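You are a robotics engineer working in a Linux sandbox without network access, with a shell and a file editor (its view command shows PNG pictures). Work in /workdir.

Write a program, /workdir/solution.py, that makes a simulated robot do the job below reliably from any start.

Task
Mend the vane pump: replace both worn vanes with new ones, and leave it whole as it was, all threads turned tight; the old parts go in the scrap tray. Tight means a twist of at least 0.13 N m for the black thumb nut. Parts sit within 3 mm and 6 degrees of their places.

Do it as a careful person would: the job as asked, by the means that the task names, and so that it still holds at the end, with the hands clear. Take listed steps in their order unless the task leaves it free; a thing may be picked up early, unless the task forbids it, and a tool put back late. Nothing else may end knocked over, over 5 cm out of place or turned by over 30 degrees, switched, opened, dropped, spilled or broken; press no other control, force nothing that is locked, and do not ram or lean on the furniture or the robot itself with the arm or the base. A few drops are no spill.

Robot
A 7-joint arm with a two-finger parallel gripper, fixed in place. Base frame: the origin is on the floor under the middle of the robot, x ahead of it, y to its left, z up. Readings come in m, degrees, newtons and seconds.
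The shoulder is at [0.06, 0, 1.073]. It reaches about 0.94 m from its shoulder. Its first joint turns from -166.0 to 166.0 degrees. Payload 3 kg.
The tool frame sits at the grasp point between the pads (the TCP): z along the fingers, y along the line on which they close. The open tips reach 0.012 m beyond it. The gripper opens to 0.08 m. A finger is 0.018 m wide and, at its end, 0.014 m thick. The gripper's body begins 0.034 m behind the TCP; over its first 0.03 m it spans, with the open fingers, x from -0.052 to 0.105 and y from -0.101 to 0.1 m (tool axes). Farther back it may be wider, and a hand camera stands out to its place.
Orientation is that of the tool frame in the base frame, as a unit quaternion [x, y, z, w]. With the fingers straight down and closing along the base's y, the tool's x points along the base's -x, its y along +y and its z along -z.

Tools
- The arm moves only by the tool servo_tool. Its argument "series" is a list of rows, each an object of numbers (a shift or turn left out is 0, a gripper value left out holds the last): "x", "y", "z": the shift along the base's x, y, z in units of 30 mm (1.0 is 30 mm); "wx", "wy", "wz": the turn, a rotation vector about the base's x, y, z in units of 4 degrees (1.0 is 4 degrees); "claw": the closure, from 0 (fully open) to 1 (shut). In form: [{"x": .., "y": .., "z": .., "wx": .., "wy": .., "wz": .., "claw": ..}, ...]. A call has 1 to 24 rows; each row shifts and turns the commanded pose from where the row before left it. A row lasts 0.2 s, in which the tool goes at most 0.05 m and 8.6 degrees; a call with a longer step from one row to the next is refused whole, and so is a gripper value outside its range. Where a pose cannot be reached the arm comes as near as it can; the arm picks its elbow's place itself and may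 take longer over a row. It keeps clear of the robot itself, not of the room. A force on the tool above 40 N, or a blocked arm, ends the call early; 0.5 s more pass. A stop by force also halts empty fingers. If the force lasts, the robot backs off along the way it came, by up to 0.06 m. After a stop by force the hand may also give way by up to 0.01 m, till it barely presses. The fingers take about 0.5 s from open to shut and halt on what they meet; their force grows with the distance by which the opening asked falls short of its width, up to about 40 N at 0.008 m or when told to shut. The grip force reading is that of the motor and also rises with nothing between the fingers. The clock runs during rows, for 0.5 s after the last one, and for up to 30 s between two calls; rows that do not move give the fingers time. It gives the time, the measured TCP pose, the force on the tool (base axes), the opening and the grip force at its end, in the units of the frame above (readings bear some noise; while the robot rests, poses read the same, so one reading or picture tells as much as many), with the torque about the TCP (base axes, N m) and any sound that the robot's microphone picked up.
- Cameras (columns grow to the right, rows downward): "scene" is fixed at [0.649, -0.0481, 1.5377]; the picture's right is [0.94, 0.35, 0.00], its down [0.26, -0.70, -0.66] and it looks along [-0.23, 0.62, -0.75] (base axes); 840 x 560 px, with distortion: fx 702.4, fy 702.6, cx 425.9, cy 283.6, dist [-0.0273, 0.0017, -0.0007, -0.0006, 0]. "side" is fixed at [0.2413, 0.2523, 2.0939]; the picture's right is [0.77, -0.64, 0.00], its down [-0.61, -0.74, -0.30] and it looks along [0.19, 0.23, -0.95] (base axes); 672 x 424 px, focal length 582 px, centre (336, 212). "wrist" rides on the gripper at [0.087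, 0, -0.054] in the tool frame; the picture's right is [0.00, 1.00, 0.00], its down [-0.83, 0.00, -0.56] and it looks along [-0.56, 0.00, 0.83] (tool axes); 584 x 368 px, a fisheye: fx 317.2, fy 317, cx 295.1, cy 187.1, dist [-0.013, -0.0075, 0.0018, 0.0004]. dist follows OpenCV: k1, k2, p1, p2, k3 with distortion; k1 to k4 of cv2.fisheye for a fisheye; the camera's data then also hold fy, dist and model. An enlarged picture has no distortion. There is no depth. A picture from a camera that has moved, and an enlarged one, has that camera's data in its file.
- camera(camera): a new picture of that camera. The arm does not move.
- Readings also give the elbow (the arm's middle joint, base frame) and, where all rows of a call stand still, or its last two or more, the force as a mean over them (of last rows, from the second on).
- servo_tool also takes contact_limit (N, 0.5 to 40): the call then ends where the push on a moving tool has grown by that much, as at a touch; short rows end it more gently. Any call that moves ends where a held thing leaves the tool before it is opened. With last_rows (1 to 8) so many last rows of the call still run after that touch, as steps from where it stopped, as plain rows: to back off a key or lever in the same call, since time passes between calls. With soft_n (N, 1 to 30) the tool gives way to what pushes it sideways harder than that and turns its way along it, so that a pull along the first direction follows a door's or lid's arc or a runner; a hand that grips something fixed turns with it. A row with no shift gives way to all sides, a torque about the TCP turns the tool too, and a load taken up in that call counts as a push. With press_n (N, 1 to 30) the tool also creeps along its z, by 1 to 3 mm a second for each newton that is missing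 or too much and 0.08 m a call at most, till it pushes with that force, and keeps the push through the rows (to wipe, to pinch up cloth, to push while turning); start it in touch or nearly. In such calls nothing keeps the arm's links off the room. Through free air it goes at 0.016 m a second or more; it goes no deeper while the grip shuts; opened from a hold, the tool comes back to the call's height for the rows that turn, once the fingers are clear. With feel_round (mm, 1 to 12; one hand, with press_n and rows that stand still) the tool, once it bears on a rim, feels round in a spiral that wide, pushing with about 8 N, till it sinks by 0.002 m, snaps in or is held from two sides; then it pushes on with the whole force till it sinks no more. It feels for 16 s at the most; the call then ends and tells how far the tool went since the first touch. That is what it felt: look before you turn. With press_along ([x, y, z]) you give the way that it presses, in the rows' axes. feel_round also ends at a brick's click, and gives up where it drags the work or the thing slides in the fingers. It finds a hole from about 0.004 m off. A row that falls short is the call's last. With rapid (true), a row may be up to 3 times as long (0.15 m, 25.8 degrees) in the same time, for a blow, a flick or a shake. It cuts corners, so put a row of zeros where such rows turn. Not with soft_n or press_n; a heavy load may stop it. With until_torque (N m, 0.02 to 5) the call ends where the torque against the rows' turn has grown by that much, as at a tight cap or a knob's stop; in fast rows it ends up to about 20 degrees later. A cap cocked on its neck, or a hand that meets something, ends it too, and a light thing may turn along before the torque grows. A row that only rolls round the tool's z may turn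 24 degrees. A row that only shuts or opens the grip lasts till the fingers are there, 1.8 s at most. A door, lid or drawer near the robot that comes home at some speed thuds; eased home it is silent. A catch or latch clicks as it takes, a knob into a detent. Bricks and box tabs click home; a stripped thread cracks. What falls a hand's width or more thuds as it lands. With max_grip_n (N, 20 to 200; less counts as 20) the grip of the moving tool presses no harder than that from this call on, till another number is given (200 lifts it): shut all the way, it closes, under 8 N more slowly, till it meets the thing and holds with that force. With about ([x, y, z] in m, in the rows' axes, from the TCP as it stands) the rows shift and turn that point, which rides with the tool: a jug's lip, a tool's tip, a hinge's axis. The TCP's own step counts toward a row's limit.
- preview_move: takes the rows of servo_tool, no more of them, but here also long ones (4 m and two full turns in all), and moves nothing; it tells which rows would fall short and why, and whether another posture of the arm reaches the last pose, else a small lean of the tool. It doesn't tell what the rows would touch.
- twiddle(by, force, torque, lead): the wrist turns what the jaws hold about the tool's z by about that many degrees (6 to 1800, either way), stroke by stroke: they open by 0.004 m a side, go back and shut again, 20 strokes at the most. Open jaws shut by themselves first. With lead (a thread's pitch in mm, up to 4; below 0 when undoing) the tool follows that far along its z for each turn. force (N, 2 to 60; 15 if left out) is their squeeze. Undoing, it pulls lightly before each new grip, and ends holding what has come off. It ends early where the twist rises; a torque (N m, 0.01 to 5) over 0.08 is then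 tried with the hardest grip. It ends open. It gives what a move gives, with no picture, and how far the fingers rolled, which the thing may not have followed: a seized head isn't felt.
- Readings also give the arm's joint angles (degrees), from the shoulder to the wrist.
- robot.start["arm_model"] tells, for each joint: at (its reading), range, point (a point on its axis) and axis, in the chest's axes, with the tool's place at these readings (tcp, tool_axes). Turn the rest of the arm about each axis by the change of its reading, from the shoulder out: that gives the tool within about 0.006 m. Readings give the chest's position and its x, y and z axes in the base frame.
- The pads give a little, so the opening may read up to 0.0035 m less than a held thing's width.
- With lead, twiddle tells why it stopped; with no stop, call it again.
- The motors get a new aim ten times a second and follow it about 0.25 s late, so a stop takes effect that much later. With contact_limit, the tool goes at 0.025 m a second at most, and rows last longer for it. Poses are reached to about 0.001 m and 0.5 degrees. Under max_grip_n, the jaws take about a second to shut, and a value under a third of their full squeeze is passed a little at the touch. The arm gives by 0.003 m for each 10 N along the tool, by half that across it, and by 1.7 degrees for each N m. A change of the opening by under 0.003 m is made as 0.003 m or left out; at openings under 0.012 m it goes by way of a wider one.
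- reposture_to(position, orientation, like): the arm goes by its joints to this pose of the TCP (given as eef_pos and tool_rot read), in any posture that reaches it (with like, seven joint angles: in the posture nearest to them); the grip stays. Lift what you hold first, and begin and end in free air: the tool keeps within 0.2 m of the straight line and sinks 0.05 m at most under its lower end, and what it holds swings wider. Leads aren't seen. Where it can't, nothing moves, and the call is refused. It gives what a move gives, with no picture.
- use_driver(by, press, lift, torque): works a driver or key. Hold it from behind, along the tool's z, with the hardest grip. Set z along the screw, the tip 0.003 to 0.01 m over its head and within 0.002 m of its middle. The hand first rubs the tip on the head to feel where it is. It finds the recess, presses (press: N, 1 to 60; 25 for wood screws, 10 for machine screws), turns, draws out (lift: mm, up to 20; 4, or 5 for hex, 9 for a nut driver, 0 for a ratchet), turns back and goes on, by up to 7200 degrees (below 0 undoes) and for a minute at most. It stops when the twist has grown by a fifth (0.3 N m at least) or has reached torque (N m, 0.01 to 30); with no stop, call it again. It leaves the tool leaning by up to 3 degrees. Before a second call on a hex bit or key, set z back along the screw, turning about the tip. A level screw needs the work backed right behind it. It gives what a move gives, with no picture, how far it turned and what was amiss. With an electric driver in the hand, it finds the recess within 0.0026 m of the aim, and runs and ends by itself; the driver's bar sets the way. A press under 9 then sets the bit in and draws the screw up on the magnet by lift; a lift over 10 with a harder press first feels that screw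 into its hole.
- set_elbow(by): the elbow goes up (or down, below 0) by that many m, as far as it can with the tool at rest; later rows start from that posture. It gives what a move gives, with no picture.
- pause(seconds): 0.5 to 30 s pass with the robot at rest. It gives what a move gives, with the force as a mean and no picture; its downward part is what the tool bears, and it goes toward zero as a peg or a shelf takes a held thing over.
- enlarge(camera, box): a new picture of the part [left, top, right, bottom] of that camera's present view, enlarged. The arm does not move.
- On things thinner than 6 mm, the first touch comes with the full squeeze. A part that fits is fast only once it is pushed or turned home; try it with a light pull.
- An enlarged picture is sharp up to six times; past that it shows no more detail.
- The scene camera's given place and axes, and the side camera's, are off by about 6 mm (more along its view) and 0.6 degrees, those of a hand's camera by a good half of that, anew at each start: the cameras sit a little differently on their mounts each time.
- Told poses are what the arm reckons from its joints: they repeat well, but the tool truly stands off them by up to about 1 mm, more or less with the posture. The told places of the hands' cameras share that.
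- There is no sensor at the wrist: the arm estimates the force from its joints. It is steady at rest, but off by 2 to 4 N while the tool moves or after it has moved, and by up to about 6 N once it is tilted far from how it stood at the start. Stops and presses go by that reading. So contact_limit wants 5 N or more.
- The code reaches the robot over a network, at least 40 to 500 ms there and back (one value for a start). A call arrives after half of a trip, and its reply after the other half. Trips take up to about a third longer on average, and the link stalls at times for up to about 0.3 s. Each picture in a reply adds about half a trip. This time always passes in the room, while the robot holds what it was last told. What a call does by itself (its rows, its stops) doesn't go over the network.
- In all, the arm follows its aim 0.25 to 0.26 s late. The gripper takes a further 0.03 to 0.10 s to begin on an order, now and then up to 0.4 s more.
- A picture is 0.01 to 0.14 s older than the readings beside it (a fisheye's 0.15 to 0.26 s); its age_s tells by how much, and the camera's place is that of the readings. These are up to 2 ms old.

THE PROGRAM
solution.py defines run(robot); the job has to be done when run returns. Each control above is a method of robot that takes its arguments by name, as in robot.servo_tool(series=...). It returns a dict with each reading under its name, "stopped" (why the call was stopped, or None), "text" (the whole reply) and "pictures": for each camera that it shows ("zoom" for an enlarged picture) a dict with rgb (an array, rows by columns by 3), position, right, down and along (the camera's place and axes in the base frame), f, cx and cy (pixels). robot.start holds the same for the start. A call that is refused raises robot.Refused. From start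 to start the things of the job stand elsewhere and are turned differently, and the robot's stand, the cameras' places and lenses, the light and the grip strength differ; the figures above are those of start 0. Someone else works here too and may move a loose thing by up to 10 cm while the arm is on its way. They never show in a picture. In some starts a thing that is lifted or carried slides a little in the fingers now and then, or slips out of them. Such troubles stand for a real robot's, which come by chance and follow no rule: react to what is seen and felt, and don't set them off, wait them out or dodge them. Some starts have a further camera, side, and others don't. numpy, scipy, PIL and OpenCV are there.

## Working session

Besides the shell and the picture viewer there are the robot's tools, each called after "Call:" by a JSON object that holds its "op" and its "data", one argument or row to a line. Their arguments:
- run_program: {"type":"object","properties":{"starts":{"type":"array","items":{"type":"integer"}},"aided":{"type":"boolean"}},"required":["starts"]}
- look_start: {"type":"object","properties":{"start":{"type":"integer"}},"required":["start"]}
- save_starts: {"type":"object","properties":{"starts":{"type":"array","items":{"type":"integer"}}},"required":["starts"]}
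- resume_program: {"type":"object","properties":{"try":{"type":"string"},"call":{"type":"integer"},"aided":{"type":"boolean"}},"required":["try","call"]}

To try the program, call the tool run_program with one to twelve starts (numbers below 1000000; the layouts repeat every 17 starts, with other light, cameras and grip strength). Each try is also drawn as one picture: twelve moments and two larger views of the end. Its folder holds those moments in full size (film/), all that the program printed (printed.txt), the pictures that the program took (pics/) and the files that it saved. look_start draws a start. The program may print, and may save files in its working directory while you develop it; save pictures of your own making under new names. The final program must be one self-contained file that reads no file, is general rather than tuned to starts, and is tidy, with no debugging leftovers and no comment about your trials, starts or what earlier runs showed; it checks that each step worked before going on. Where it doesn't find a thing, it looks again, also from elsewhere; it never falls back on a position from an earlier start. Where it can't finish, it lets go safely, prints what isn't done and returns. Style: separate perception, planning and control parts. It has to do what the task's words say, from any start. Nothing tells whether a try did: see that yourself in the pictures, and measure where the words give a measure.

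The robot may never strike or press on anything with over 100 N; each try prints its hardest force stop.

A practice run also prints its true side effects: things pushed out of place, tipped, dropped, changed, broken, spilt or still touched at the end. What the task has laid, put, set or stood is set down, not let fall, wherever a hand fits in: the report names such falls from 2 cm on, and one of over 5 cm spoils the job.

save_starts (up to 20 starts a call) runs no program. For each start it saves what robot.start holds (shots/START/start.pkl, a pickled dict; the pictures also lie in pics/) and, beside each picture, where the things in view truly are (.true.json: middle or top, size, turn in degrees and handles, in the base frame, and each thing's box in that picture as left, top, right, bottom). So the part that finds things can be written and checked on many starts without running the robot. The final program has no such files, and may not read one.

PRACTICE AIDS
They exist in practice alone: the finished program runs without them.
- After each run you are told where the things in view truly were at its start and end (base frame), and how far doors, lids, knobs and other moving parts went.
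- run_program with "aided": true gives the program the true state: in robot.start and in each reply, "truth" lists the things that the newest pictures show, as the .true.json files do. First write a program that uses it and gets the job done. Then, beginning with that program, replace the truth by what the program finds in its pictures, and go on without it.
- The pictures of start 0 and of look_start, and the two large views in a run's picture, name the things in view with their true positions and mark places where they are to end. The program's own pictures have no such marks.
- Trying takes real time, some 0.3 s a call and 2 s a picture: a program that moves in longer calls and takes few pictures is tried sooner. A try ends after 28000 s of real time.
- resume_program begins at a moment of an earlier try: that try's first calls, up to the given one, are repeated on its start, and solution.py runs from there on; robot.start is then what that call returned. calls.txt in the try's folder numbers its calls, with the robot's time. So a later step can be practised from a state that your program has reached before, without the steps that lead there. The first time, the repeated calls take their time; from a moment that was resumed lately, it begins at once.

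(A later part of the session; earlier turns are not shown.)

Call:
{"op": "run_program", "data": {
  "starts": [0,9,5,2,14,7],
  "aided": true
}}

```text
start 0: the program ran to its end; ended at 828 s after 345 calls; force stops 1, the hardest at 40 N; side effects: none; picture: runs/009_start0/film.png
truly, at the start (base frame, m): stator ring middle [0.477, 0.548, 0.771], turned -45.0 degrees; end cover middle [0.477, 0.548, 0.795], turned -45.0 degrees; oil baffle middle [0.477, 0.548, 0.801], turned -45.0 degrees; new vane middle [0.72, 0.404, 0.759], turned -45.0 degrees; new vane middle [0.757, 0.367, 0.759], turned -45.0 degrees; black thumb nut middle [0.447, 0.578, 0.808], turned -45.0 degrees; black thumb nut middle [0.507, 0.518, 0.808], turned -45.0 degrees; scrap tray top [0.322, 0.787, 0.744], turned -13.0 degrees
truly, at the end (base frame, m): stator ring middle [0.477, 0.548, 0.771], turned -45.0 degrees; end cover middle [0.477, 0.548, 0.795], turned -45.0 degrees; oil baffle middle [0.478, 0.549, 0.801], turned -45.0 degrees; new vane middle [0.478, 0.531, 0.771], turned -45.0 degrees; new vane middle [0.46, 0.549, 0.771], turned -45.0 degrees; black thumb nut middle [0.343, 0.414, 0.75], turned 11.0 degrees; black thumb nut middle [0.507, 0.518, 0.811], turned -1.0 degrees; worn vane middle [0.328, 0.751, 0.759], turned -68.0 degrees; worn vane middle [0.31, 0.787, 0.746], turned 140.0 degrees; scrap tray top [0.322, 0.787, 0.744], turned -13.0 degrees; scrap tray middle [0.322, 0.787, 0.752], turned -13.0 degrees
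1, the hardest at 40 N
   stroke [-43.13  -0.15  79.3 ] None
  #338 servo_ t=817.6 p=[447.9, 577.2, 820.7] h=10.2 F=[-1.4, -0.3, 4.4] T=[0.01, 0.0, 0.11] gap=0.0 g=15.2 q=[42, 45, 16, 91, -16, 45, -124] {'max_grip_n': 25} stops so far: 1, the hardest at 40 N
  #339 servo_ t=818.9 p=[448.0, 576.6, 820.7] h=-10.8 F=[-0.3, -0.1, 1.5] T=[-0.02, 0.08, 0.17] gap=0.0 g=15.5 q=[46, 44, 11, 91, -11, 45, -106] {'until_torque': 0.15} stops so far: 1, the hardest at 40 N stopped in row 3: the torque grew by the amount asked; the commanded pose is now the measured one
   stroke [-40.93  -0.5   80.7 ] stopped in row 3: the torque grew by the amount asked; the commanded pose is now the measured one
  #340 twiddl t=821.3 p=[448.0, 576.8, 820.7] h=-10.9 F=[-0.3, 0.9, -0.2] T=[0.0, 0.08, 0.17] gap=0.0 g=15.1 q=[46, 44, 11, 91, -11, 45, -106] {'by': 720, 'lead': 1, 'force': 20, 'torque': 0.25} stops so far: 1, the hardest at 40 N fingers rolled: 0.0 strokes: 0 stopped: the jaws are shut, and hold nothing
   twiddle [-41.08  -0.36  80.7 ] t: 821.3
eef_pos: [0.448, 0.5768, 0.8207]
tool_rot: [0.995, -0.095, 0.002, 0.0]
contact_force: [-0.3, 0.9, -0.2]
mean force: [-0.27, 0.83, -0.25]
ft_torque: [0.0, 0.08, 0.17]
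finger_gap: 0.0
grasp_force: 15.1
joint angles: [46.2, 44.7, 11.6, 91.3, -11.7, 45.1, -106.2]
elbow: [0.241, 0.213, 1.241]
chest position: [0.0001, 0.0, 1.0729]
chest axes: [[1.0, 0.0, 0.0], [0.0, 1.0, 0.0], [0.0, 0.0, 1.0]]
stops so far: 1, the hardest at 40 N
fingers rolled: 0.0
strokes: 0
stopped: the jaws are shut, and hold nothing
  #341 servo_ t=822.6 p=[448.0, 576.8, 820.7] h=-10.9 F=[-0.2, 0.9, -0.4] T=[-0.02, 0.08, 0.17] gap=36.0 g=0.0 q=[46, 44, 11, 91, -11, 45, -106]  stops so far: 1, the hardest at 40 N
  #342 servo_ t=823.8 p=[447.2, 577.0, 869.7] h=-10.9 F=[-1.5, 0.4, -0.3] T=[0.16, 0.01, 0.26] gap=36.0 g=0.0 q=[45, 39, 12, 91, -11, 49, -106]  stops so far: 1, the hardest at 40 N
  #343 repost t=825.6 p=[447.1, 577.8, 890.4] h=-45.0 F=[-0.1, 0.4, -1.0] T=[0.19, 0.06, 0.12] gap=36.0 g=0.0 q=[54, 37, 2, 91, -1, 50, -78]  stops so far: 1, the hardest at 40 N
  #344 picture 54 done {'camera': 'wrist', 'box': [155, 70, 435, 350]}
   TRUTH [('black thumb nut', array([  -0.2, -189.7,   10. ]), 56.0, 76), ('black thumb nut', array([42.2, -0.2, 71. ]), 44.0, 0)] tool [-42.42  -0.29 150.4 ]
  #345 servo_ t=827.9 p=[406.2, 476.7, 989.1] h=-44.8 F=[0.5, 0.6, -0.8] T=[0.02, 0.24, 0.19] gap=36.0 g=0.0 q=[50, 12, 3, 115, 0, 52, -80]  stops so far: 1, the hardest at 40 N

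start 9: the program ran to its end; ended at 782 s after 335 calls; force stops 0; side effects: none; picture: runs/009_start9/film.png
truly, at the start (base frame, m): stator ring middle [0.407, 0.407, 0.771], turned -45.0 degrees; end cover middle [0.407, 0.407, 0.795], turned -45.0 degrees; oil baffle middle [0.407, 0.407, 0.801], turned -45.0 degrees; new vane middle [0.65, 0.262, 0.759], turned -45.0 degrees; new vane middle [0.687, 0.226, 0.759], turned -45.0 degrees; black thumb nut middle [0.377, 0.436, 0.808], turned -45.0 degrees; black thumb nut middle [0.436, 0.377, 0.808], turned -45.0 degrees; scrap tray top [0.243, 0.698, 0.744], turned -62.0 degrees; scrap tray middle [0.243, 0.698, 0.752], turned -62.0 degrees
truly, at the end (base frame, m): stator ring middle [0.52, 0.155, 0.755], turned -47.0 degrees; end cover middle [0.406, 0.406, 0.795], turned -45.0 degrees; oil baffle middle [0.406, 0.406, 0.801], turned -45.0 degrees; new vane middle [0.407, 0.389, 0.771], turned -45.0 degrees; new vane middle [0.38, 0.42, 0.765], turned -142.0 degrees; black thumb nut middle [0.377, 0.436, 0.812], turned -102.0 degrees; black thumb nut middle [0.436, 0.377, 0.813], turned -22.0 degrees; worn vane middle [0.217, 0.694, 0.759], turned -135.0 degrees; worn vane middle [0.253, 0.689, 0.759], turned -135.0 degrees; scrap tray top [0.243, 0.699, 0.744], turned -62.0 degrees; vane pump leaflet middle [0.574, 0.674, 0.873], turned -50.0 degrees; scrap tray middle [0.243, 0.699, 0.752], turned -62.0 degrees
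 the tool got
   touch [-41.79  -0.05  89.  ] STOP
  #326 servo_ t=727.9 p=[377.0, 436.1, 829.0] h=-44.8 F=[-0.6, -1.9, 2.0] T=[0.32, 0.16, -0.07] gap=21.1 g=22.4 q=[39, 22, 13, 129, -10, 28, -73] {'max_grip_n': 25} 
  #327 servo_ t=730.6 p=[376.7, 436.3, 828.6] h=-176.6 F=[1.5, 0.0, 2.2] T=[0.0, 0.15, 0.04] gap=21.1 g=21.6 q=[65, 22, -10, 129, 8, 28, 44] {'until_torque': 0.15} 
   stroke [-42.14  -0.12  88.6 ] None
  #328 servo_ t=735.0 p=[377.0, 436.0, 828.4] h=87.1 F=[-0.6, 1.1, -0.2] T=[0.12, -0.12, -0.26] gap=21.2 g=24.8 q=[14, 28, 37, 127, -32, 33, -190] {'max_grip_n': 25} 
  #329 servo_ t=736.0 p=[377.0, 436.0, 828.4] h=77.5 F=[-0.3, 1.0, 1.0] T=[0.04, -0.07, -0.15] gap=21.2 g=25.2 q=[15, 28, 36, 127, -31, 33, -181] {'until_torque': 0.15} stopped in row 2: the torque grew by the amount asked; the commanded pose is now the measured one
   stroke [-41.72  -0.12  88.4 ] stopped in row 2: the torque grew by the amount asked; the commanded pose is now the measured one
  #330 twiddl t=775.4 p=[376.8, 436.6, 827.5] h=-102.6 F=[1.8, 0.0, 1.8] T=[0.12, 0.11, -0.05] gap=34.3 g=0.0 q=[36, 23, 16, 128, -12, 29, -14] {'by': 720, 'lead': 1, 'force': 20, 'torque': 0.25} fingers rolled: 720.0 strokes: 5
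   twiddle [-42.28   0.16  87.5 ] t: 775.4
eef_pos: [0.3768, 0.4366, 0.8275]
tool_rot: [-0.625, 0.78, 0.001, -0.001]
contact_force: [1.8, 0.0, 1.8]
mean force: [1.91, 0.06, 1.77]
ft_torque: [0.12, 0.11, -0.05]
finger_gap: 0.0343
grasp_force: 0.0
joint angles: [36.9, 23.5, 16.0, 128.9, -12.6, 29.2, -14.7]
elbow: [0.2049, 0.1379, 1.331]
chest position: [-0.0001, -0.0001, 1.0729]
chest axes: [[1.0, 0.0, 0.0], [0.0, 1.0, 0.0], [0.0, 0.0, 1.0]]
fingers rolled: 720.0
strokes: 5
  #331 servo_ t=776.3 p=[376.8, 436.6, 827.5] h=-102.6 F=[1.9, 0.0, 1.8] T=[0.14, 0.15, -0.06] gap=34.3 g=0.0 q=[36, 23, 16, 128, -12, 29, -14]  
  #332 servo_ t=777.4 p=[376.5, 436.2, 870.1] h=-102.6 F=[1.1, -0.5, -0.1] T=[0.16, 0.15, -0.12] gap=34.3 g=0.1 q=[35, 17, 18, 129, -9, 34, -16]  
  #333 repost t=779.7 p=[377.1, 436.1, 890.4] h=-44.7 F=[0.7, 0.2, 0.8] T=[-0.04, 0.09, -0.07] gap=34.3 g=0.1 q=[42, 14, 11, 129, -4, 36, -78]  
  #334 picture 54 done {'camera': 'wrist', 'box': [155, 70, 435, 350]}
   TRUTH [('black thumb nut', array([-41.7,  -0.1,  72. ]), -57.0, 0), ('black thumb nut', array([41.7, -0.1, 73. ]), 23.0, 0)] tool [-41.72   0.02 150.4 ]
  #335 servo_ t=781.7 p=[335.5, 335.5, 989.1] h=-45.3 F=[0.0, 1.8, -1.5] T=[0.02, 0.1, -0.13] gap=34.3 g=0.0 q=[39, -13, 11, 146, 3, 46, -86]

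start 5: the program ran to its end; ended at 868 s after 354 calls; force stops 1, the hardest at 40 N; side effects: none; picture: runs/009_start5/film.png
truly, at the start (base frame, m): stator ring middle [0.336, 0.477, 0.771], turned -45.0 degrees; end cover middle [0.336, 0.477, 0.795], turned -45.0 degrees; oil baffle middle [0.336, 0.477, 0.801], turned -45.0 degrees; new vane middle [0.579, 0.333, 0.759], turned -45.0 degrees; new vane middle [0.616, 0.296, 0.759], turned -45.0 degrees; black thumb nut middle [0.306, 0.507, 0.808], turned -45.0 degrees; black thumb nut middle [0.365, 0.448, 0.808], turned -45.0 degrees; scrap tray top [0.136, 0.635, 0.744], turned -77.0 degrees
truly, at the end (base frame, m): stator ring middle [0.336, 0.477, 0.771], turned -45.0 degrees; end cover middle [0.336, 0.478, 0.795], turned -45.0 degrees; oil baffle middle [0.336, 0.478, 0.801], turned -45.0 degrees; new vane middle [0.336, 0.46, 0.771], turned -45.0 degrees; new vane middle [0.319, 0.478, 0.771], turned -45.0 degrees; black thumb nut middle [0.306, 0.507, 0.811], turned -25.0 degrees; black thumb nut middle [0.365, 0.448, 0.808], turned 24.0 degrees; worn vane middle [0.111, 0.631, 0.759], turned -135.0 degrees; worn vane middle [0.148, 0.626, 0.759], turned -135.0 degrees; scrap tray top [0.136, 0.635, 0.744], turned -77.0 degrees; scrap tray middle [0.136, 0.635, 0.752], turned -77.0 degrees; vane pump leaflet middle [0.515, 0.629, 0.873], turned -60.0 degrees
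.12] gap=21.3 g=24.8 q=[73, 25, -8, 124, 7, 30, 56] {'until_torque': 0.15} stops so far: 1, the hardest at 40 N
   stroke [-41.77   0.37  88.  ] None
  #347 servo_ t=818.3 p=[306.0, 506.7, 827.1] h=86.7 F=[0.2, 0.5, 0.7] T=[0.05, -0.05, -0.1] gap=21.3 g=25.0 q=[22, 33, 40, 122, -36, 36, -178] {'max_grip_n': 25} stops so far: 1, the hardest at 40 N
  #348 servo_ t=819.8 p=[305.8, 506.8, 827.0] h=56.5 F=[-3.8, 1.4, 0.4] T=[0.05, -0.28, -0.05] gap=21.3 g=25.0 q=[28, 31, 34, 122, -30, 34, -151] {'until_torque': 0.15} stops so far: 1, the hardest at 40 N stopped in row 3: the torque grew by the amount asked; the commanded pose is now the measured one
   stroke [-42.13  -0.41  87.  ] stopped in row 3: the torque grew by the amount asked; the commanded pose is now the measured one
  #349 twiddl t=859.5 p=[305.8, 506.7, 824.8] h=-124.5 F=[0.9, -2.2, -0.5] T=[0.32, 0.18, -0.08] gap=34.0 g=0.3 q=[64, 25, 0, 124, 0, 30, 8] {'by': 720, 'lead': 1, 'force': 20, 'torque': 0.25} stops so far: 1, the hardest at 40 N fingers rolled: 720.0 strokes: 5
   twiddle [-42.06  -0.48  84.8 ] t: 859.5
eef_pos: [0.3058, 0.5067, 0.8248]
tool_rot: [-0.466, 0.885, 0.0, 0.001]
contact_force: [0.9, -2.2, -0.5]
mean force: [0.74, -1.88, -0.46]
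ft_torque: [0.32, 0.18, -0.08]
finger_gap: 0.034
grasp_force: 0.3
joint angles: [64.8, 25.6, -0.6, 124.3, 0.2, 30.1, 8.4]
elbow: [0.151, 0.19, 1.322]
chest position: [-0.0001, 0.0001, 1.073]
chest axes: [[1.0, 0.0, 0.0], [0.0, 1.0, 0.0], [0.0, 0.0, 1.0]]
stops so far: 1, the hardest at 40 N
fingers rolled: 720.0
strokes: 5
  #350 servo_ t=861.0 p=[305.7, 506.7, 824.8] h=-124.5 F=[0.9, -1.9, -0.5] T=[0.3, 0.2, -0.07] gap=37.0 g=0.0 q=[64, 25, 0, 124, 0, 30, 8]  stops so far: 1, the hardest at 40 N
  #351 servo_ t=862.2 p=[305.6, 506.2, 869.8] h=-124.5 F=[1.6, 0.0, 0.4] T=[0.08, 0.23, -0.1] gap=37.0 g=0.0 q=[64, 19, 0, 124, 0, 35, 8]  stops so far: 1, the hardest at 40 N
  #352 repost t=864.9 p=[306.5, 506.6, 890.2] h=-45.0 F=[-0.6, 0.5, 0.5] T=[-0.02, -0.02, -0.08] gap=37.0 g=0.1 q=[40, 19, 24, 124, -12, 39, -62]  stops so far: 1, the hardest at 40 N
  #353 picture 54 done {'camera': 'wrist', 'box': [155, 70, 435, 350]}
   TRUTH [('black thumb nut', array([-42.1,  -0.1,  71. ]), 20.0, 0), ('black thumb nut', array([41.3, -0.1, 68. ]), 69.0, 0)] tool [-41.49  -0.05 150.2 ]
  #354 servo_ t=867.4 p=[264.6, 406.5, 990.1] h=-44.9 F=[0.1, -0.7, -0.2] T=[0.14, -0.02, -0.06] gap=37.0 g=0.1 q=[36, -10, 27, 142, 6, 47, -77]  stops so far: 1, the hardest at 40 N

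start 2: the program ran to its end; ended at 933 s after 388 calls; force stops 1, the hardest at 44 N; side effects: none; picture: runs/009_start2/film.png
truly, at the start (base frame, m): stator ring middle [0.548, 0.477, 0.771], turned -45.0 degrees; end cover middle [0.548, 0.477, 0.795], turned -45.0 degrees; oil baffle middle [0.548, 0.477, 0.801], turned -45.0 degrees; new vane middle [0.791, 0.333, 0.759], turned -45.0 degrees; new vane middle [0.828, 0.296, 0.759], turned -45.0 degrees; black thumb nut middle [0.518, 0.507, 0.808], turned -45.0 degrees; black thumb nut middle [0.578, 0.448, 0.808], turned -45.0 degrees; scrap tray top [0.299, 0.649, 0.744], turned -25.0 degrees; scrap tray middle [0.299, 0.649, 0.752], turned -25.0 degrees
truly, at the end (base frame, m): stator ring middle [0.548, 0.477, 0.771], turned -45.0 degrees; end cover middle [0.548, 0.477, 0.795], turned -45.0 degrees; oil baffle middle [0.549, 0.477, 0.801], turned -45.0 degrees; new vane middle [0.549, 0.46, 0.771], turned -45.0 degrees; new vane middle [0.828, 0.296, 0.759], turned -45.0 degrees; black thumb nut middle [0.518, 0.507, 0.812], turned -150.0 degrees; black thumb nut middle [0.578, 0.448, 0.808], turned 173.0 degrees; worn vane middle [0.275, 0.646, 0.759], turned -135.0 degrees; worn vane middle [0.31, 0.639, 0.759], turned -135.0 degrees; scrap tray top [0.299, 0.649, 0.744], turned -25.0 degrees; scrap tray middle [0.299, 0.649, 0.752], turned -25.0 degrees; vane pump leaflet middle [0.751, 0.649, 0.873], turned -59.0 degrees
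=22.4 q=[64, 42, -19, 94, 18, 45, 32] {'until_torque': 0.15} stops so far: 1, the hardest at 44 N
   stroke [-42.22   0.06  93.3 ] None
  #381 servo_ t=882.2 p=[518.1, 507.3, 833.6] h=87.2 F=[-4.8, 0.5, -1.3] T=[-0.11, -0.35, -0.1] gap=21.1 g=23.2 q=[23, 45, 28, 94, -27, 47, -203] {'max_grip_n': 25} stops so far: 1, the hardest at 44 N
  #382 servo_ t=884.1 p=[517.7, 507.5, 833.4] h=28.9 F=[-2.7, -0.3, -0.2] T=[0.13, -0.28, -0.07] gap=21.1 g=23.5 q=[32, 42, 17, 94, -16, 45, -151] {'until_torque': 0.15} stops so far: 1, the hardest at 44 N stopped in row 3: the torque grew by the amount asked; the commanded pose is now the measured one
   stroke [-42.79  -0.08  93.4 ] stopped in row 3: the torque grew by the amount asked; the commanded pose is now the measured one
  #383 twiddl t=923.4 p=[517.9, 507.8, 830.4] h=-151.4 F=[-1.5, 0.2, 0.0] T=[-0.02, -0.19, -0.01] gap=33.3 g=0.1 q=[47, 41, 1, 94, 0, 44, 19] {'by': 720, 'lead': 1, 'force': 20, 'torque': 0.25} stops so far: 1, the hardest at 44 N fingers rolled: 720.0 strokes: 5
   twiddle [-42.86   0.28  90.4 ] t: 923.4
eef_pos: [0.5179, 0.5078, 0.8304]
tool_rot: [-0.247, 0.969, 0.0, -0.003]
contact_force: [-1.5, 0.2, 0.0]
mean force: [-1.43, 0.37, 0.01]
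ft_torque: [-0.02, -0.19, -0.01]
finger_gap: 0.0333
grasp_force: 0.1
joint angles: [47.0, 41.3, 1.0, 94.6, -0.7, 44.4, 19.7]
elbow: [0.243, 0.1991, 1.2558]
chest position: [0.0, 0.0001, 1.073]
chest axes: [[1.0, 0.0, 0.0], [0.0, 1.0, 0.0], [0.0, 0.0, 1.0]]
stops so far: 1, the hardest at 44 N
fingers rolled: 720.0
strokes: 5
  #384 servo_ t=925.0 p=[517.9, 507.8, 830.4] h=-151.4 F=[-1.5, 0.3, -0.2] T=[-0.04, -0.18, -0.02] gap=36.3 g=0.1 q=[47, 41, 1, 94, 0, 44, 19]  stops so far: 1, the hardest at 44 N
  #385 servo_ t=926.4 p=[517.6, 507.2, 869.9] h=-151.4 F=[-0.1, -0.1, -0.5] T=[0.08, -0.21, -0.08] gap=36.3 g=0.1 q=[46, 37, 1, 95, 0, 47, 19]  stops so far: 1, the hardest at 44 N
  #386 repost t=930.0 p=[518.3, 507.4, 890.1] h=-45.1 F=[-1.4, -0.4, -1.7] T=[-0.03, -0.32, -0.08] gap=36.3 g=0.0 q=[45, 35, 3, 95, -2, 49, -85]  stops so far: 1, the hardest at 44 N
  #387 picture 54 done {'camera': 'wrist', 'box': [155, 70, 435, 350]}
   TRUTH [('black thumb nut', array([-42.2,  -0.2,  72. ]), -105.0, 0), ('black thumb nut', array([41.9,  0.5, 68. ]), 218.0, 0)] tool [-42.29   0.28 150.1 ]
  #388 servo_ t=932.6 p=[477.2, 405.2, 989.6] h=-44.7 F=[-0.7, -0.6, -0.5] T=[0.04, -0.13, 0.04] gap=36.3 g=0.2 q=[40, 10, 3, 117, 0, 51, -90]  stops so far: 1, the hardest at 44 N

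start 14: the program ran to its end; ended at 201 s after 82 calls; force stops 0; side effects: none; picture: runs/009_start14/film.png
truly, at the start (base frame, m): stator ring middle [0.407, 0.407, 0.771], turned -45.0 degrees; end cover middle [0.407, 0.407, 0.795], turned -45.0 degrees; oil baffle middle [0.407, 0.407, 0.801], turned -45.0 degrees; new vane middle [0.65, 0.262, 0.759], turned -45.0 degrees; new vane middle [0.687, 0.226, 0.759], turned -45.0 degrees; black thumb nut middle [0.377, 0.436, 0.808], turned -45.0 degrees; black thumb nut middle [0.436, 0.377, 0.808], turned -45.0 degrees; scrap tray top [0.219, 0.524, 0.744], turned -20.0 degrees; scrap tray middle [0.219, 0.524, 0.752], turned -20.0 degrees
truly, at the end (base frame, m): stator ring middle [0.406, 0.407, 0.771], turned -45.0 degrees; end cover middle [0.406, 0.407, 0.795], turned -45.0 degrees; oil baffle middle [0.339, 0.24, 0.747], turned -45.0 degrees; new vane middle [0.65, 0.262, 0.759], turned -45.0 degrees; new vane middle [0.687, 0.226, 0.759], turned -45.0 degrees; black thumb nut middle [0.23, 0.357, 0.752], turned 40.0 degrees; black thumb nut middle [0.278, 0.308, 0.752], turned 41.0 degrees; scrap tray top [0.219, 0.524, 0.744], turned -20.0 degrees; scrap tray middle [0.219, 0.524, 0.752], turned -20.0 degrees; vane pump leaflet middle [0.503, 0.725, 0.873], turned -51.0 degrees
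 [0.65, 0.262, 0.759], 'size': [0.017, 0.004, 0.029], 'yaw': -45.0, 'tilt': 0, 'foot_top_z': [0.744, 0.773]}, {'name': 'new vane', 'centre': [0.687, 0.226, 0.759], 'size': [0.017, 0.004, 0.029], 'yaw': -45.0, 'tilt': 0, 'foot_top_z': [0.744, 0.773]}, {'name': 'black thumb nut', 'centre': [0.23, 0.357, 0.752], 'size': [0.022, 0.022, 0.024], 'yaw': 40.0, 'tilt': 0, 'foot_top_z': [0.74, 0.764]}, {'name': 'black thumb nut', 'centre': [0.278, 0.308, 0.752], 'size': [0.022, 0.022, 0.024], 'yaw': 41.0, 'tilt': 0, 'foot_top_z': [0.74, 0.764]}, {'name': 'scrap tray', 'top': [0.219, 0.524, 0.744], 'size': [0.124, 0.094], 'yaw': -20.0}, {'name': 'scrap tray', 'centre': [0.219, 0.524, 0.752], 'size': [0.13, 0.1, 0.025], 'yaw': -20.0, 'tilt': 0, 'foot_top_z': [0.74, 0.765]}, {'name': 'vane pump leaflet', 'centre': [0.503, 0.725, 0.873], 'size': [0.42, 0.193, 0.265], 'yaw': -51.0, 'tilt': 0, 'foot_top_z': [0.74, 1.005]}]
  #81 pause t=201.3 p=[407.0, 406.3, 835.2] h=-45.2 F=[0.8, 1.7, -0.6] T=[-0.33, -0.05, -0.07] gap=0.0 g=7.3 q=[9, 27, 38, 128, -30, 33, -63] {'seconds': 1} 
  #82 picture 12 abort {'camera': 'scene'}
[{'name': 'stator ring', 'centre': [0.406, 0.407, 0.771], 'size': [0.102, 0.059, 0.03], 'yaw': -45.0, 'tilt': 0, 'foot_top_z': [0.756, 0.786]}, {'name': 'end cover', 'centre': [0.406, 0.407, 0.795], 'size': [0.102, 0.059, 0.018], 'yaw': -45.0, 'tilt': 0, 'foot_top_z': [0.786, 0.804]}, {'name': 'oil baffle', 'centre': [0.339, 0.24, 0.747], 'size': [0.102, 0.046, 0.014], 'yaw': -45.0, 'tilt': 0, 'foot_top_z': [0.74, 0.754]}, {'name': 'new vane', 'centre': [0.65, 0.262, 0.759], 'size': [0.017, 0.004, 0.029], 'yaw': -45.0, 'tilt': 0, 'foot_top_z': [0.744, 0.773]}, {'name': 'new vane', 'centre': [0.687, 0.226, 0.759], 'size': [0.017, 0.004, 0.029], 'yaw': -45.0, 'tilt': 0, 'foot_top_z':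 [0.744, 0.773]}, {'name': 'black thumb nut', 'centre': [0.23, 0.357, 0.752], 'size': [0.022, 0.022, 0.024], 'yaw': 40.0, 'tilt': 0, 'foot_top_z': [0.74, 0.764]}, {'name': 'black thumb nut', 'centre': [0.278, 0.308, 0.752], 'size': [0.022, 0.022, 0.024], 'yaw': 41.0, 'tilt': 0, 'foot_top_z': [0.74, 0.764]}, {'name': 'scrap tray', 'top': [0.219, 0.524, 0.744], 'size': [0.124, 0.094], 'yaw': -20.0}, {'name': 'scrap tray', 'centre': [0.219, 0.524, 0.752], 'size': [0.13, 0.1, 0.025], 'yaw': -20.0, 'tilt': 0, 'foot_top_z': [0.74, 0.765]}, {'name': 'vane pump leaflet', 'centre': [0.503, 0.725, 0.873], 'size': [0.42, 0.193, 0.265], 'yaw': -51.0, 'tilt': 0, 'foot_top_z': [0.74, 1.005]}]

start 7: the program ran to its end; ended at 226 s after 105 calls; force stops 0; side effects: vp stator is still touched; picture: runs/009_start7/film.png
truly, at the start (base frame, m): stator ring middle [0.548, 0.477, 0.771], turned -45.0 degrees; end cover middle [0.548, 0.477, 0.795], turned -45.0 degrees; oil baffle middle [0.548, 0.477, 0.801], turned -45.0 degrees; new vane middle [0.791, 0.333, 0.759], turned -45.0 degrees; new vane middle [0.828, 0.296, 0.759], turned -45.0 degrees; black thumb nut middle [0.518, 0.507, 0.808], turned -45.0 degrees; black thumb nut middle [0.578, 0.448, 0.808], turned -45.0 degrees; scrap tray top [0.347, 0.615, 0.744], turned -14.0 degrees
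truly, at the end (base frame, m): stator ring middle [0.648, 0.308, 0.756], turned -46.0 degrees; end cover middle [0.573, 0.22, 0.749], turned -45.0 degrees; oil baffle middle [0.482, 0.312, 0.747], turned -45.0 degrees; new vane middle [0.791, 0.333, 0.759], turned -45.0 degrees; new vane middle [0.828, 0.296, 0.759], turned -45.0 degrees; black thumb nut middle [0.371, 0.428, 0.752], turned 41.0 degrees; black thumb nut middle [0.421, 0.379, 0.752], turned 46.0 degrees; worn vane middle [0.531, 0.478, 0.771], turned -45.0 degrees; worn vane middle [0.549, 0.46, 0.771], turned -45.0 degrees; scrap tray top [0.347, 0.615, 0.744], turned -14.0 degrees; vane pump leaflet middle [0.678, 0.688, 0.873], turned -44.0 degrees; scrap tray middle [0.347, 0.615, 0.752], turned -14.0 degrees; pump motor middle [1.072, 0.434, 0.81], turned -51.0 degrees
, 'top': [0.347, 0.615, 0.744], 'size': [0.124, 0.094], 'yaw': -14.0}, {'name': 'vane pump leaflet', 'centre': [0.678, 0.688, 0.873], 'size': [0.42, 0.193, 0.265], 'yaw': -44.0, 'tilt': 0, 'foot_top_z': [0.74, 1.005]}, {'name': 'scrap tray', 'centre': [0.347, 0.615, 0.752], 'size': [0.13, 0.1, 0.025], 'yaw': -14.0, 'tilt': 0, 'foot_top_z': [0.74, 0.765]}, {'name': 'pump motor', 'centre': [1.072, 0.434, 0.81], 'size': [0.206, 0.116, 0.14], 'yaw': -51.0, 'tilt': 0, 'foot_top_z': [0.74, 0.88]}]
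  #104 pause t=226.0 p=[647.2, 307.8, 780.8] h=-44.9 F=[0.2, -2.0, -1.8] T=[0.36, -0.02, 0.02] gap=23.6 g=0.0 q=[26, 43, 1, 99, -1, 37, -106] {'seconds': 1} 
  #105 picture 15 abort {'camera': 'scene'}
[{'name': 'stator ring', 'centre': [0.648, 0.308, 0.756], 'size': [0.102, 0.059, 0.03], 'yaw': -46.0, 'tilt': 1, 'foot_top_z': [0.741, 0.772]}, {'name': 'end cover', 'centre': [0.573, 0.22, 0.749], 'size': [0.102, 0.059, 0.018], 'yaw': -45.0, 'tilt': 0, 'foot_top_z': [0.74, 0.758]}, {'name': 'oil baffle', 'centre': [0.482, 0.312, 0.747], 'size': [0.102, 0.046, 0.014], 'yaw': -45.0, 'tilt': 0, 'foot_top_z': [0.74, 0.754]}, {'name': 'new vane', 'centre': [0.791, 0.333, 0.759], 'size': [0.017, 0.004, 0.029], 'yaw': -45.0, 'tilt': 0, 'foot_top_z': [0.744, 0.773]}, {'name': 'new vane', 'centre': [0.828, 0.296, 0.759], 'size': [0.017, 0.004, 0.029], 'yaw': -45.0, 'tilt': 0, 'foot_top_z': [0.744, 0.773]}, {'name': 'black thumb nut', 'centre': [0.371, 0.428, 0.752], 'size': [0.022, 0.022, 0.024], 'yaw': 41.0, 'tilt': 0, 'foot_top_z': [0.74, 0.764]}, {'name': 'black thumb nut', 'centre': [0.421, 0.379, 0.752], 'size': [0.022, 0.022, 0.024], 'yaw': 46.0, 'tilt': 0, 'foot_top_z': [0.74, 0.764]}, {'name': 'worn vane', 'centre': [0.531, 0.478, 0.771], 'size': [0.017, 0.004, 0.029], 'yaw': -45.0, 'tilt': 0, 'foot_top_z': [0.756, 0.785]}, {'name': 'worn vane', 'centre': [0.549, 0.46, 0.771], 'size': [0.017, 0.004, 0.029], 'yaw': -45.0, 'tilt': 0, 'foot_top_z': [0.756, 0.785]}, {'name': 'scrap tray', 'top': [0.347, 0.615, 0.744], 'size': [0.124, 0.094], 'yaw': -14.0}, {'name': 'vane pump leaflet', 'centre': [0.678, 0.688, 0.873], 'size': [0.42, 0.193, 0.265], 'yaw': -44.0, 'tilt': 0, 'foot_top_z': [0.74, 1.005]}, {'name': 'scrap tray', 'centre': [0.347, 0.615, 0.752], 'size': [0.13, 0.1,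 0.025], 'yaw': -14.0, 'tilt': 0, 'foot_top_z': [0.74, 0.765]}, {'name': 'pump motor', 'centre': [1.072, 0.434, 0.81], 'size': [0.206, 0.116, 0.14], 'yaw': -51.0, 'tilt': 0, 'foot_top_z': [0.74, 0.88]}]
```

```bash
cd /workdir; f() { sed -e 's/stops so far: 1, the hardest at 4. N//' -e 's/the force on the tool changed by as much as was asked.*/TOUCH/' -e 's/ q=\[[^]]*\]//' -e 's/array//g' | cut -c1-230; }; grep -n "" runs/009_start0/printed.txt | awk '/vane grip/{p=1} p' | grep -v " err \|eef_pos\|tool_rot\|chest\|elbow\|joint ang\|contact_force\|mean force\|ft_torque\|picture" | grep "touch\|off \|TRUTH\|grip \|squeeze\|twiddl\|stopped\|stroke" | f | head -90
```

```text
159:   vane grip [ 23.63 -11.89  42.5 ]
161:   TRUTH [] tool [ 23.63 -11.89  42.5 ]
165:   TRUTH [('worn vane', ([-12.9, -11.5,  31. ]), 0.0, 0), ('worn vane', ([ 12.5, -11.5,  98. ]), 0.0, 0)] tool [ 23.41 -11.82 109.4 ]
168:   TRUTH [('worn vane', ([-254.8,   52.1,   98. ]), 0.0, 0)] tool [-243.73   51.82  109.8 ]
172:   touch [-252.36   45.74   56.9 ] None
176:   TRUTH [('worn vane', ([-287.3,   50.7,    6. ]), 185.0, 90)] tool [-252.29   45.81  109.5 ]
188:   TRUTH [] tool [-23.4  -11.39  43.7 ]
190:   vane grip [-24.25 -11.53  43.5 ]
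192:   TRUTH [] tool [-24.25 -11.53  43.5 ]
196:   TRUTH [('worn vane', ([-12.9, -11.5,  97. ]), 0.0, 0)] tool [-23.75 -11.46 109.3 ]
199:   TRUTH [('worn vane', ([-240.6,   47.9,   97. ]), 0.0, 0), ('worn vane', ([-287.3,   50.7,    6. ]), 185.0, 90)] tool [-251.3    47.37  109.7 ]
204:   touch [-258.93   41.57   57.1 ] None
208:   TRUTH [('worn vane', ([-249.1,   38. ,   19. ]), -23.0, 0), ('worn vane', ([-287.3,   50.7,    6. ]), 185.0, 90)] tool [-259.29   41.78  109.3 ]
213:   TRUTH [('new vane', ([273.4,  69.8,  19. ]), 0.0, 0), ('new vane', ([325.8,  69.8,  19. ]), 0.0, 0)] tool [300.6   70.49  89.6 ]
216:   TRUTH [('new vane', ([273.4,  69.8,  19. ]), 0.0, 0), ('new vane', ([325.8,  69.8,  19. ]), 0.0, 0)] tool [300.74  70.92  89.9 ]
219:   TRUTH [('new vane', ([273.4,  69.8,  19. ]), 0.0, 0), ('new vane', ([325.8,  69.8,  19. ]), 0.0, 0)] tool [300.95  70.56  89.5 ]
222:   TRUTH [('new vane', ([273.4,  69.8,  19. ]), 0.0, 0), ('new vane', ([325.8,  69.8,  19. ]), 0.0, 0)] tool [285.54  70.7   69.4 ]
230:   new grip [284.9   69.36  31.  ]
232:   TRUTH [] tool [284.9   69.36  31.  ]
236:   TRUTH [('new vane', ([273.4,  69.8,  88. ]), 0.0, 0), ('new vane', ([325.8,  69.8,  19. ]), 0.0, 0)] tool [284.76  69.78 100.1 ]
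253:  #176 servo_ t=373.6 p=[487.5, 523.3, 812.2] h=-45.0 F=[-1.3, 0.2, 1.5] T=[0.1, 0.01, 0.31] gap=3.4 g=24.3 {'contact_limit': 5} stopped in row 5: TOUCH
254:   touch [ 24.69 -10.26  72.2 ] STOP
255:   off 1.6 got 1.626345596729152 72.20000000000005
261:  #180 servo_ t=378.8 p=[486.4, 522.8, 811.9] h=-45.0 F=[-0.7, 0.8, 0.4] T=[-0.05, 0.1, 0.2] gap=3.6 g=24.7 {'contact_limit': 5} stopped in row 6: TOUCH
262:   touch [ 24.26 -11.39  71.9 ] STOP
263:   off 1.2 got 0.49497474683073506 71.89999999999998
269:  #184 servo_ t=384.0 p=[486.6, 523.0, 811.9] h=-45.0 F=[-0.4, 0.8, 0.0] T=[0.08, 0.1, 0.24] gap=3.4 g=24.7 {'contact_limit': 5} stopped in row 5: TOUCH
270:   touch [ 24.26 -11.11  71.9 ] STOP
271:   off 0.8 got 0.7778174593053109 71.89999999999998
275:  #187 servo_ t=388.2 p=[486.6, 523.0, 811.9] h=-45.0 F=[-0.1, 0.1, 0.6] T=[0.05, 0.1, 0.23] gap=3.4 g=25.0 {'contact_limit': 5} stopped in row 5: TOUCH
276:   touch [ 24.26 -11.11  71.9 ] STOP
277:   off 0.5 got 0.7778174593053109 71.89999999999998
288:   TRUTH [('new vane', ([ 13.2, -12.2,  63. ]), 0.0, 1), ('new vane', ([325.8,  69.8,  19. ]), 0.0, 0)] tool [ 24.54 -11.96  74.8 ]
290:   touch [ 24.47 -11.6   65.8 ] None
291:   off 0 got 0.2828427124746895 65.79999999999995
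292:  #195 servo_ t=399.4 p=[486.4, 522.8, 782.6] h=-45.2 F=[-0.8, -0.4, 0.4] T=[0.03, 0.16, 0.23] gap=3.6 g=24.2 {'contact_limit': 8} stopped in row 10: TOUCH
293:   touch [ 24.26 -11.39  42.6 ] STOP
297:   TRUTH [('new vane', ([ 12.5, -11.5,  31. ]), 0.0, 0), ('new vane', ([325.8,  69.8,  19. ]), 0.0, 0)] tool [ 24.33 -12.17  99.6 ]
301:   TRUTH [('new vane', ([ 12.5, -11.5,  31. ]), 0.0, 0), ('new vane', ([325.8,  69.8,  19. ]), 0.0, 0)] tool [315.73  68.94  69.9 ]
316:   new grip [315.52  69.86  30.8 ]
318:   TRUTH [] tool [315.52  69.86  30.8 ]
322:   TRUTH [('new vane', ([ 12.5, -11.5,  31. ]), 0.0, 0), ('new vane', ([325.8,  69.8,  88. ]), 0.0, 0)] tool [315.17  69.5   99.6 ]
339:  #224 servo_ t=438.5 p=[453.0, 558.4, 812.8] h=-45.1 F=[-1.2, 0.8, 1.5] T=[0.08, 0.05, 0.23] gap=3.4 g=24.8 {'contact_limit': 5} stopped in row 4: TOUCH
340:   touch [-24.53  -9.84  72.8 ] STOP
341:   off 1.6 got 1.6970562748476823 72.79999999999995
347:  #228 servo_ t=443.7 p=[452.9, 558.4, 812.8] h=-45.1 F=[0.0, -0.1, 0.4] T=[0.07, 0.17, 0.15] gap=3.4 g=25.2 {'contact_limit': 5} stopped in row 5: TOUCH
348:   touch [-24.6   -9.91  72.8 ] STOP
349:   off 1.2 got 1.626345596729152 72.79999999999995
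357:  #233 servo_ t=449.8 p=[452.4, 557.6, 812.3] h=-45.1 F=[0.2, 0.3, 0.1] T=[0.04, 0.25, 0.18] gap=3.4 g=24.8 {'contact_limit': 5} stopped in row 6: TOUCH
358:   touch [-24.39 -10.83  72.3 ] STOP
359:   off 0.8 got 0.7071067811866669 72.30000000000007
363:  #236 servo_ t=453.8 p=[452.1, 558.1, 812.7] h=-45.0 F=[0.1, 0.2, 0.9] T=[0.02, 0.08, 0.21] gap=3.4 g=24.9 {'contact_limit': 5} stopped in row 5: TOUCH
364:   touch [-24.95 -10.68  72.7 ] STOP
365:   off 0.5 got 0.8485281374239548 72.69999999999993
381:   TRUTH [('new vane', ([ 12.5, -11.5,  31. ]), 0.0, 0), ('new vane', ([-14.3, -11.5,  63. ]), 0.0, 0)] tool [-24.46 -12.03  74.7 ]
383:   touch [-24.39 -11.67  66.6 ] None
384:   off 0 got -0.1414213562372879 66.60000000000002
385:  #247 servo_ t=467.9 p=[452.0, 557.1, 783.0] h=-45.0 F=[-0.2, 0.1, 0.8] T=[0.01, 0.07, 0.15] gap=3.6 g=24.7 {'contact_limit': 8} stopped in row 10: TOUCH
386:   touch [-24.32 -11.46  43.  ] STOP
390:   TRUTH [('new vane', ([ 12.5, -11.5,  31. ]), 0.0, 0), ('new vane', ([-14.3, -11.5,  31. ]), 0.0, 0)] tool [-25.24 -11.96  99.4 ]
393:   TRUTH [('new vane', ([ 12.5, -11.5,  31. ]), 0.0, 0), ('new vane', ([-14.3, -11.5,  31. ]), 0.0, 0)] tool [ -0.28 -14.86  99.6 ]
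401:   squeeze [  0.08 -16.34  43.2 ] 42.3
405:   TRUTH [('new vane', ([ 12.5, -11.5,  31. ]), 0.0, 0), ('new vane', ([-12.9, -11.5,  31. ]), 0.0, 0)] tool [ -0.49 -17.05  99.  ]
409:   TRUTH [('stator ring', ([189.3, -49.7,  15. ]), 0.0, 0)] tool [189.44 -50.85 110.  ]
424:   TRUTH [('stator ring', ([ -0.9,   0.5, 103. ]), 0.0, 0)] tool [  0.57   0.42 110.4 ]
427:  #273 servo_ t=512.6 p=[477.6, 547.7, 815.6] h=-45.0 F=[-0.2, -1.3, -1.8] T=[0.13, 0.08, 0.31] gap=59.2 g=28.3 {'contact_limit': 10} stopped in row 9: TOUCH
428:   touch [ 0.43 -0.01 75.6 ] STOP
430:   TRUTH [('stator ring', ([-0.2, -0.2, 69. ]), 0.0, 0)] tool [ 0.43 -0.01 75.6 ]
435:   TRUTH [('end cover', ([ 199.9, -165. ,    9. ]), 0.0, 0)] tool [ 199.34 -164.69  110.9 ]
444:   TRUTH [('end cover', ([ -0.9,   0.5, 106. ]), 0.0, 0)] tool [  0.15   0.28 110.5 ]
447:  #286 servo_ t=534.1 p=[477.1, 547.9, 807.8] h=-44.8 F=[-1.2, 0.0, 1.1] T=[-0.08, 0.0, 0.29] gap=58.7 g=26.4 {'contact_limit': 10} stopped in row 10: TOUCH
448:   touch [-0.06 -0.22 67.8 ] STOP
450:   TRUTH [('end cover', ([-0.9,  0.5, 63. ]), 0.0, 0)] tool [-0.06 -0.22 67.8 ]
455:   TRUTH [('oil baffle', ([  69.8, -165. ,    7. ]), 0.0, 0)] tool [  70.08 -165.26  109.5 ]
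462:   TRUTH [('oil baffle', ([  0.5,   0.5, 102. ]), 0.0, 0)] tool [  0.22  -0.93 109.6 ]
465:  #298 servo_ t=553.4 p=[477.9, 548.0, 816.7] h=-45.2 F=[-1.4, 1.1, 1.2] T=[-0.06, 0.07, 0.25] gap=45.2 g=26.6 {'contact_limit': 10} stopped in row 7: TOUCH
466:   touch [ 0.43  0.42 76.7 ] STOP
468:   TRUTH [('oil baffle', ([ 0.5,  0.5, 69. ]), 0.0, 0)] tool [ 0.43  0.42 76.7 ]
473:   TRUTH [('black thumb nut', ([ -90. , -159.3,   12. ]), 86.0, 0), ('black thumb nut', ([ -20., -160.,   12.]), 85.0, 0)] tool [ -19.93 -160.66  109.8 ]
495:   TRUTH [('black thumb nut', ([ -90. , -159.3,   12. ]), 86.0, 0), ('black thumb nut', ([41.5,  0.5, 85. ]), 85.0, 0)] tool [42.01  0.42 98.8 ]
496:  #317 servo_ t=578.8 p=[507.0, 518.3, 830.8] h=-44.7 F=[-0.5, 0.6, 1.3] T=[-0.04, 0.13, 0.31] gap=21.1 g=22.6 {'contact_limit': 6} stopped in row 6: TOUCH
497:   touch [42.01 -0.01 90.8 ] STOP
498:  #318 twiddl t=639.1 p=[507.4, 518.5, 830.9] h=104.2 F=[-1.4, 0.9, 1.5] T=[0.06, -0.02, 0.19] gap=33.3 g=0.2 {'by': 1800, 'lead': 1, 'force': 20, 'torque': 0.25} fingers rolled: 1110.0 strokes: 7
499:   twiddle [42.15  0.42 90.9 ] t: 639.1
512:strokes: 7
513:  #319 twiddl t=708.2 p=[506.8, 518.2, 830.5] h=103.7 F=[0.3, -0.6, 0.0] T=[0.26, 0.07, 0.28] gap=33.8 g=0.1 {'by': 1800, 'lead': 1, 'force': 20, 'torque': 0.25} fingers rolled: 1080.0 strokes: 7
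514:   twiddle [41.94 -0.22 90.5 ] t: 708.2
527:strokes: 7
528:  #320 twiddl t=776.9 p=[507.7, 518.1, 829.5] h=103.1 F=[-0.1, 0.3, -0.3] T=[0.12, 0.02, 0.2] gap=33.7 g=0.0 {'by': 1800, 'lead': 1, 'force': 20, 'torque': 0.25} fingers rolled: 1080.0 strokes: 7
529:   twiddle [42.65  0.35 89.5 ] t: 776.9
```

```bash
cd /workdir; f() { sed -e 's/stops so far: 1, the hardest at 4. N//' -e 's/the force on the tool changed by as much as was asked.*/TOUCH/' -e 's/ q=\[[^]]*\]//' -e 's/array//g' | cut -c1-330; }; for s in 14 7; do echo == $s; grep -B7 ABORT runs/009_start$s/printed.txt | f; done; for s in 9 5 2; do echo == $s; grep "^   off\|grip \|squeeze \|ABORT" runs/009_start$s/printed.txt | f;  done; grep -h "above 40\|force on the tool \(ex\|went\|rose\)\|40 N" runs/009_start[025]/printed.txt | grep "stopped" | grep -v "changed by\|torque grew" | cut -c1-400
```

```text
== 14
  #76 servo_ t=195.1 p=[406.4, 406.6, 798.9] h=-45.3 F=[3.1, 2.0, -2.2] T=[-0.35, 0.39, -0.1] gap=80.0 g=0.1  
      err [ 0.14 -0.12 -0.6 ] [ 0.06 -0.15  0.28]
  #77 servo_ t=196.9 p=[406.2, 406.9, 799.3] h=-45.2 F=[2.5, 1.6, 0.1] T=[-0.37, 0.27, -0.03] gap=58.8 g=30.3 {'max_grip_n': 30} 
   grip [-0.49 -0.05 59.3 ]
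  #78 picture 10 cover_gripped {'camera': 'wrist', 'box': [155, 70, 435, 350]}
   TRUTH [] tool [-0.49 -0.05 59.3 ]
  #79 servo_ t=199.5 p=[407.1, 406.4, 835.3] h=-45.2 F=[1.5, 2.0, -1.1] T=[-0.38, 0.11, -0.2] gap=41.0 g=0.1 {'contact_limit': 12} stopped in row 10: the held thing left the tool; the commanded pose is now the measured one
ABORT stopped in row 10: the held thing left the tool; the commanded pose is now the measured one
== 7
  #98 picture 12 ring_gripped {'camera': 'wrist', 'box': [155, 70, 435, 350]}
   TRUTH [] tool [-0.29 -0.57 38.6 ]
  #99 servo_ t=220.9 p=[547.5, 477.3, 850.0] h=-45.0 F=[1.2, -0.5, -5.3] T=[0.24, 0.15, 0.04] gap=59.2 g=33.2 {'contact_limit': 12} 
  #100 servo_ t=222.9 p=[646.8, 307.9, 850.9] h=-44.9 F=[1.6, -1.1, -2.8] T=[0.3, 0.14, 0.06] gap=59.2 g=33.1  
  #101 picture 13 ring_hand {'camera': 'wrist', 'box': [155, 70, 435, 350]}
   TRUTH [('stator ring', ([189.7, -49.7, 103. ]), 0.0, 0)] tool [189.64 -49.93 110.9 ]
  #102 servo_ t=224.3 p=[647.0, 307.7, 780.0] h=-44.9 F=[0.2, -2.1, -2.0] T=[0.36, -0.02, 0.02] gap=23.2 g=0.1  stopped in row 3: the held thing left the tool; the commanded pose is now the measured one
ABORT stopped in row 3: the held thing left the tool; the commanded pose is now the measured one
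== 9
   nut grip [41.01 -0.12 82.4 ]
   nut grip [-42.07  -0.2   82.5 ]
   grip [-0.07 -0.48 68.6 ]
   grip [ 0.49  0.09 59.7 ]
   grip [-0.21 -0.05 38.3 ]
   rotor grip [  0.07 -11.65  45.8 ]
   vane grip [ 23.69 -11.37  43.2 ]
   vane grip [-24.25 -11.37  43.1 ]
   new grip [285.39  69.88  32.  ]
   off 1.6 got 1.060660171779773 73.79999999999995
   off 1.2 got 1.2727922061358186 73.69999999999993
   off 0.8 got 0.07071067811864395 73.30000000000007
   off 0.5 got 0.49497474683062137 72.89999999999998
   off 0 got 0.21213203435593186 65.60000000000002
   new grip [314.73  69.95  31.2 ]
   off 1.6 got 2.474873734152993 72.89999999999998
   off 1.2 got 1.6263455967290383 73.0
   off 0.8 got 0.5656854249492653 72.79999999999995
   off 0.5 got 0.6363961030679093 72.89999999999998
   off 0 got 0.21213203435593186 72.39999999999998
   squeeze [  0.42 -14.69  45.1 ] 41.4
== 5
   nut grip [42.16 -0.12 82.4 ]
   nut grip [-41.92  -0.05  82.6 ]
   grip [ 0.16  0.02 68.4 ]
   grip [-0.06 -0.05 59.4 ]
   grip [-0.2   0.23 37.6 ]
   rotor grip [  0.16 -11.72  45.1 ]
   vane grip [ 24.06 -11.44  42.7 ]
   vane grip [-23.53 -11.23  42.6 ]
   new grip [285.33  70.23  31.9 ]
   off 1.6 got 0.989949493661129 73.20000000000005
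   off 1.2 got 1.7677669529663262 73.30000000000007
   off 0.8 got 0.7778174593051972 73.10000000000002
   off 0.5 got 0.07071067811864395 66.0
   off 0 got -0.1414213562372879 66.0
   new grip [314.89  69.67  31.7 ]
   off 1.6 got 0.8485281374238411 72.89999999999998
   off 1.2 got 0.989949493661129 72.79999999999995
   off 0.8 got 0.9192388155424851 72.89999999999998
   off 0.5 got 0.49497474683062137 72.79999999999995
   off 0 got 0.0 66.20000000000005
   squeeze [  0.02 -15.96  42.7 ] 42.5
== 2
   nut grip [42.35  0.21 82.2 ]
   nut grip [-41.66   0.06  82.4 ]
   grip [ 0.2   0.06 68.3 ]
   grip [-0.22  0.21 59.7 ]
   grip [-0.22 -0.22 38.3 ]
   rotor grip [ -0.43 -11.6   44.9 ]
   vane grip [ 23.54 -11.53  42.8 ]
   vane grip [-23.48 -11.18  43.  ]
   new grip [282.06  67.8   38.9 ]
   off 1.6 got 2.545584412271637 74.30000000000007
   off 1.2 got 1.555634918610508 74.10000000000002
   off 0.8 got 0.7071067811865532 66.79999999999995
   off 0.5 got 0.42426406871186373 66.5
   off 0 got 0.21213203435593186 66.0
   new grip [303.98  59.46  56.6 ]
   off 1.6 got 1.4849242404916367 66.20000000000005
   off 1.2 got 1.202081528017061 65.79999999999995
   off 0.8 got 0.21213203435593186 66.10000000000002
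   off 0.5 got 0.1414213562372879 66.20000000000005
   off 0 got 0.21213203435604555 65.60000000000002
   squeeze [  2.61 -15.63  42.6 ] 34.8
  #336 servo_ t=810.2 p=[447.7, 577.2, 820.2] h=10.2 F=[-0.6, 1.7, -0.6] T=[-0.14, 0.03, 0.26] gap=29.9 g=0.1 q=[43, 45, 14, 91, -15, 45, -125] {'max_grip_n': 25} stops so far: 1, the hardest at 40 N stopped in row 11: the force on the tool passed its limit at 40 N (the readings are from after the stop); the commanded pose is now the measured one
  #340 twiddl t=821.3 p=[448.0, 576.8, 820.7] h=-10.9 F=[-0.3, 0.9, -0.2] T=[0.0, 0.08, 0.17] gap=0.0 g=15.1 q=[46, 44, 11, 91, -11, 45, -106] {'by': 720, 'lead': 1, 'force': 20, 'torque': 0.25} stops so far: 1, the hardest at 40 N fingers rolled: 0.0 strokes: 0 stopped: the jaws are shut, and hold nothing
  #75 servo_ t=204.5 p=[268.8, 310.8, 754.7] h=-44.9 F=[-0.9, -1.6, 0.3] T=[0.14, -0.18, -0.03] gap=45.2 g=32.1 q=[40, 21, 7, 155, -32, 4, -54] {'contact_limit': 6} stops so far: 1, the hardest at 40 N stopped in row 5: the force on the tool passed its limit at 40 N (the readings are from after the stop); the commanded pose is now the measured one
```

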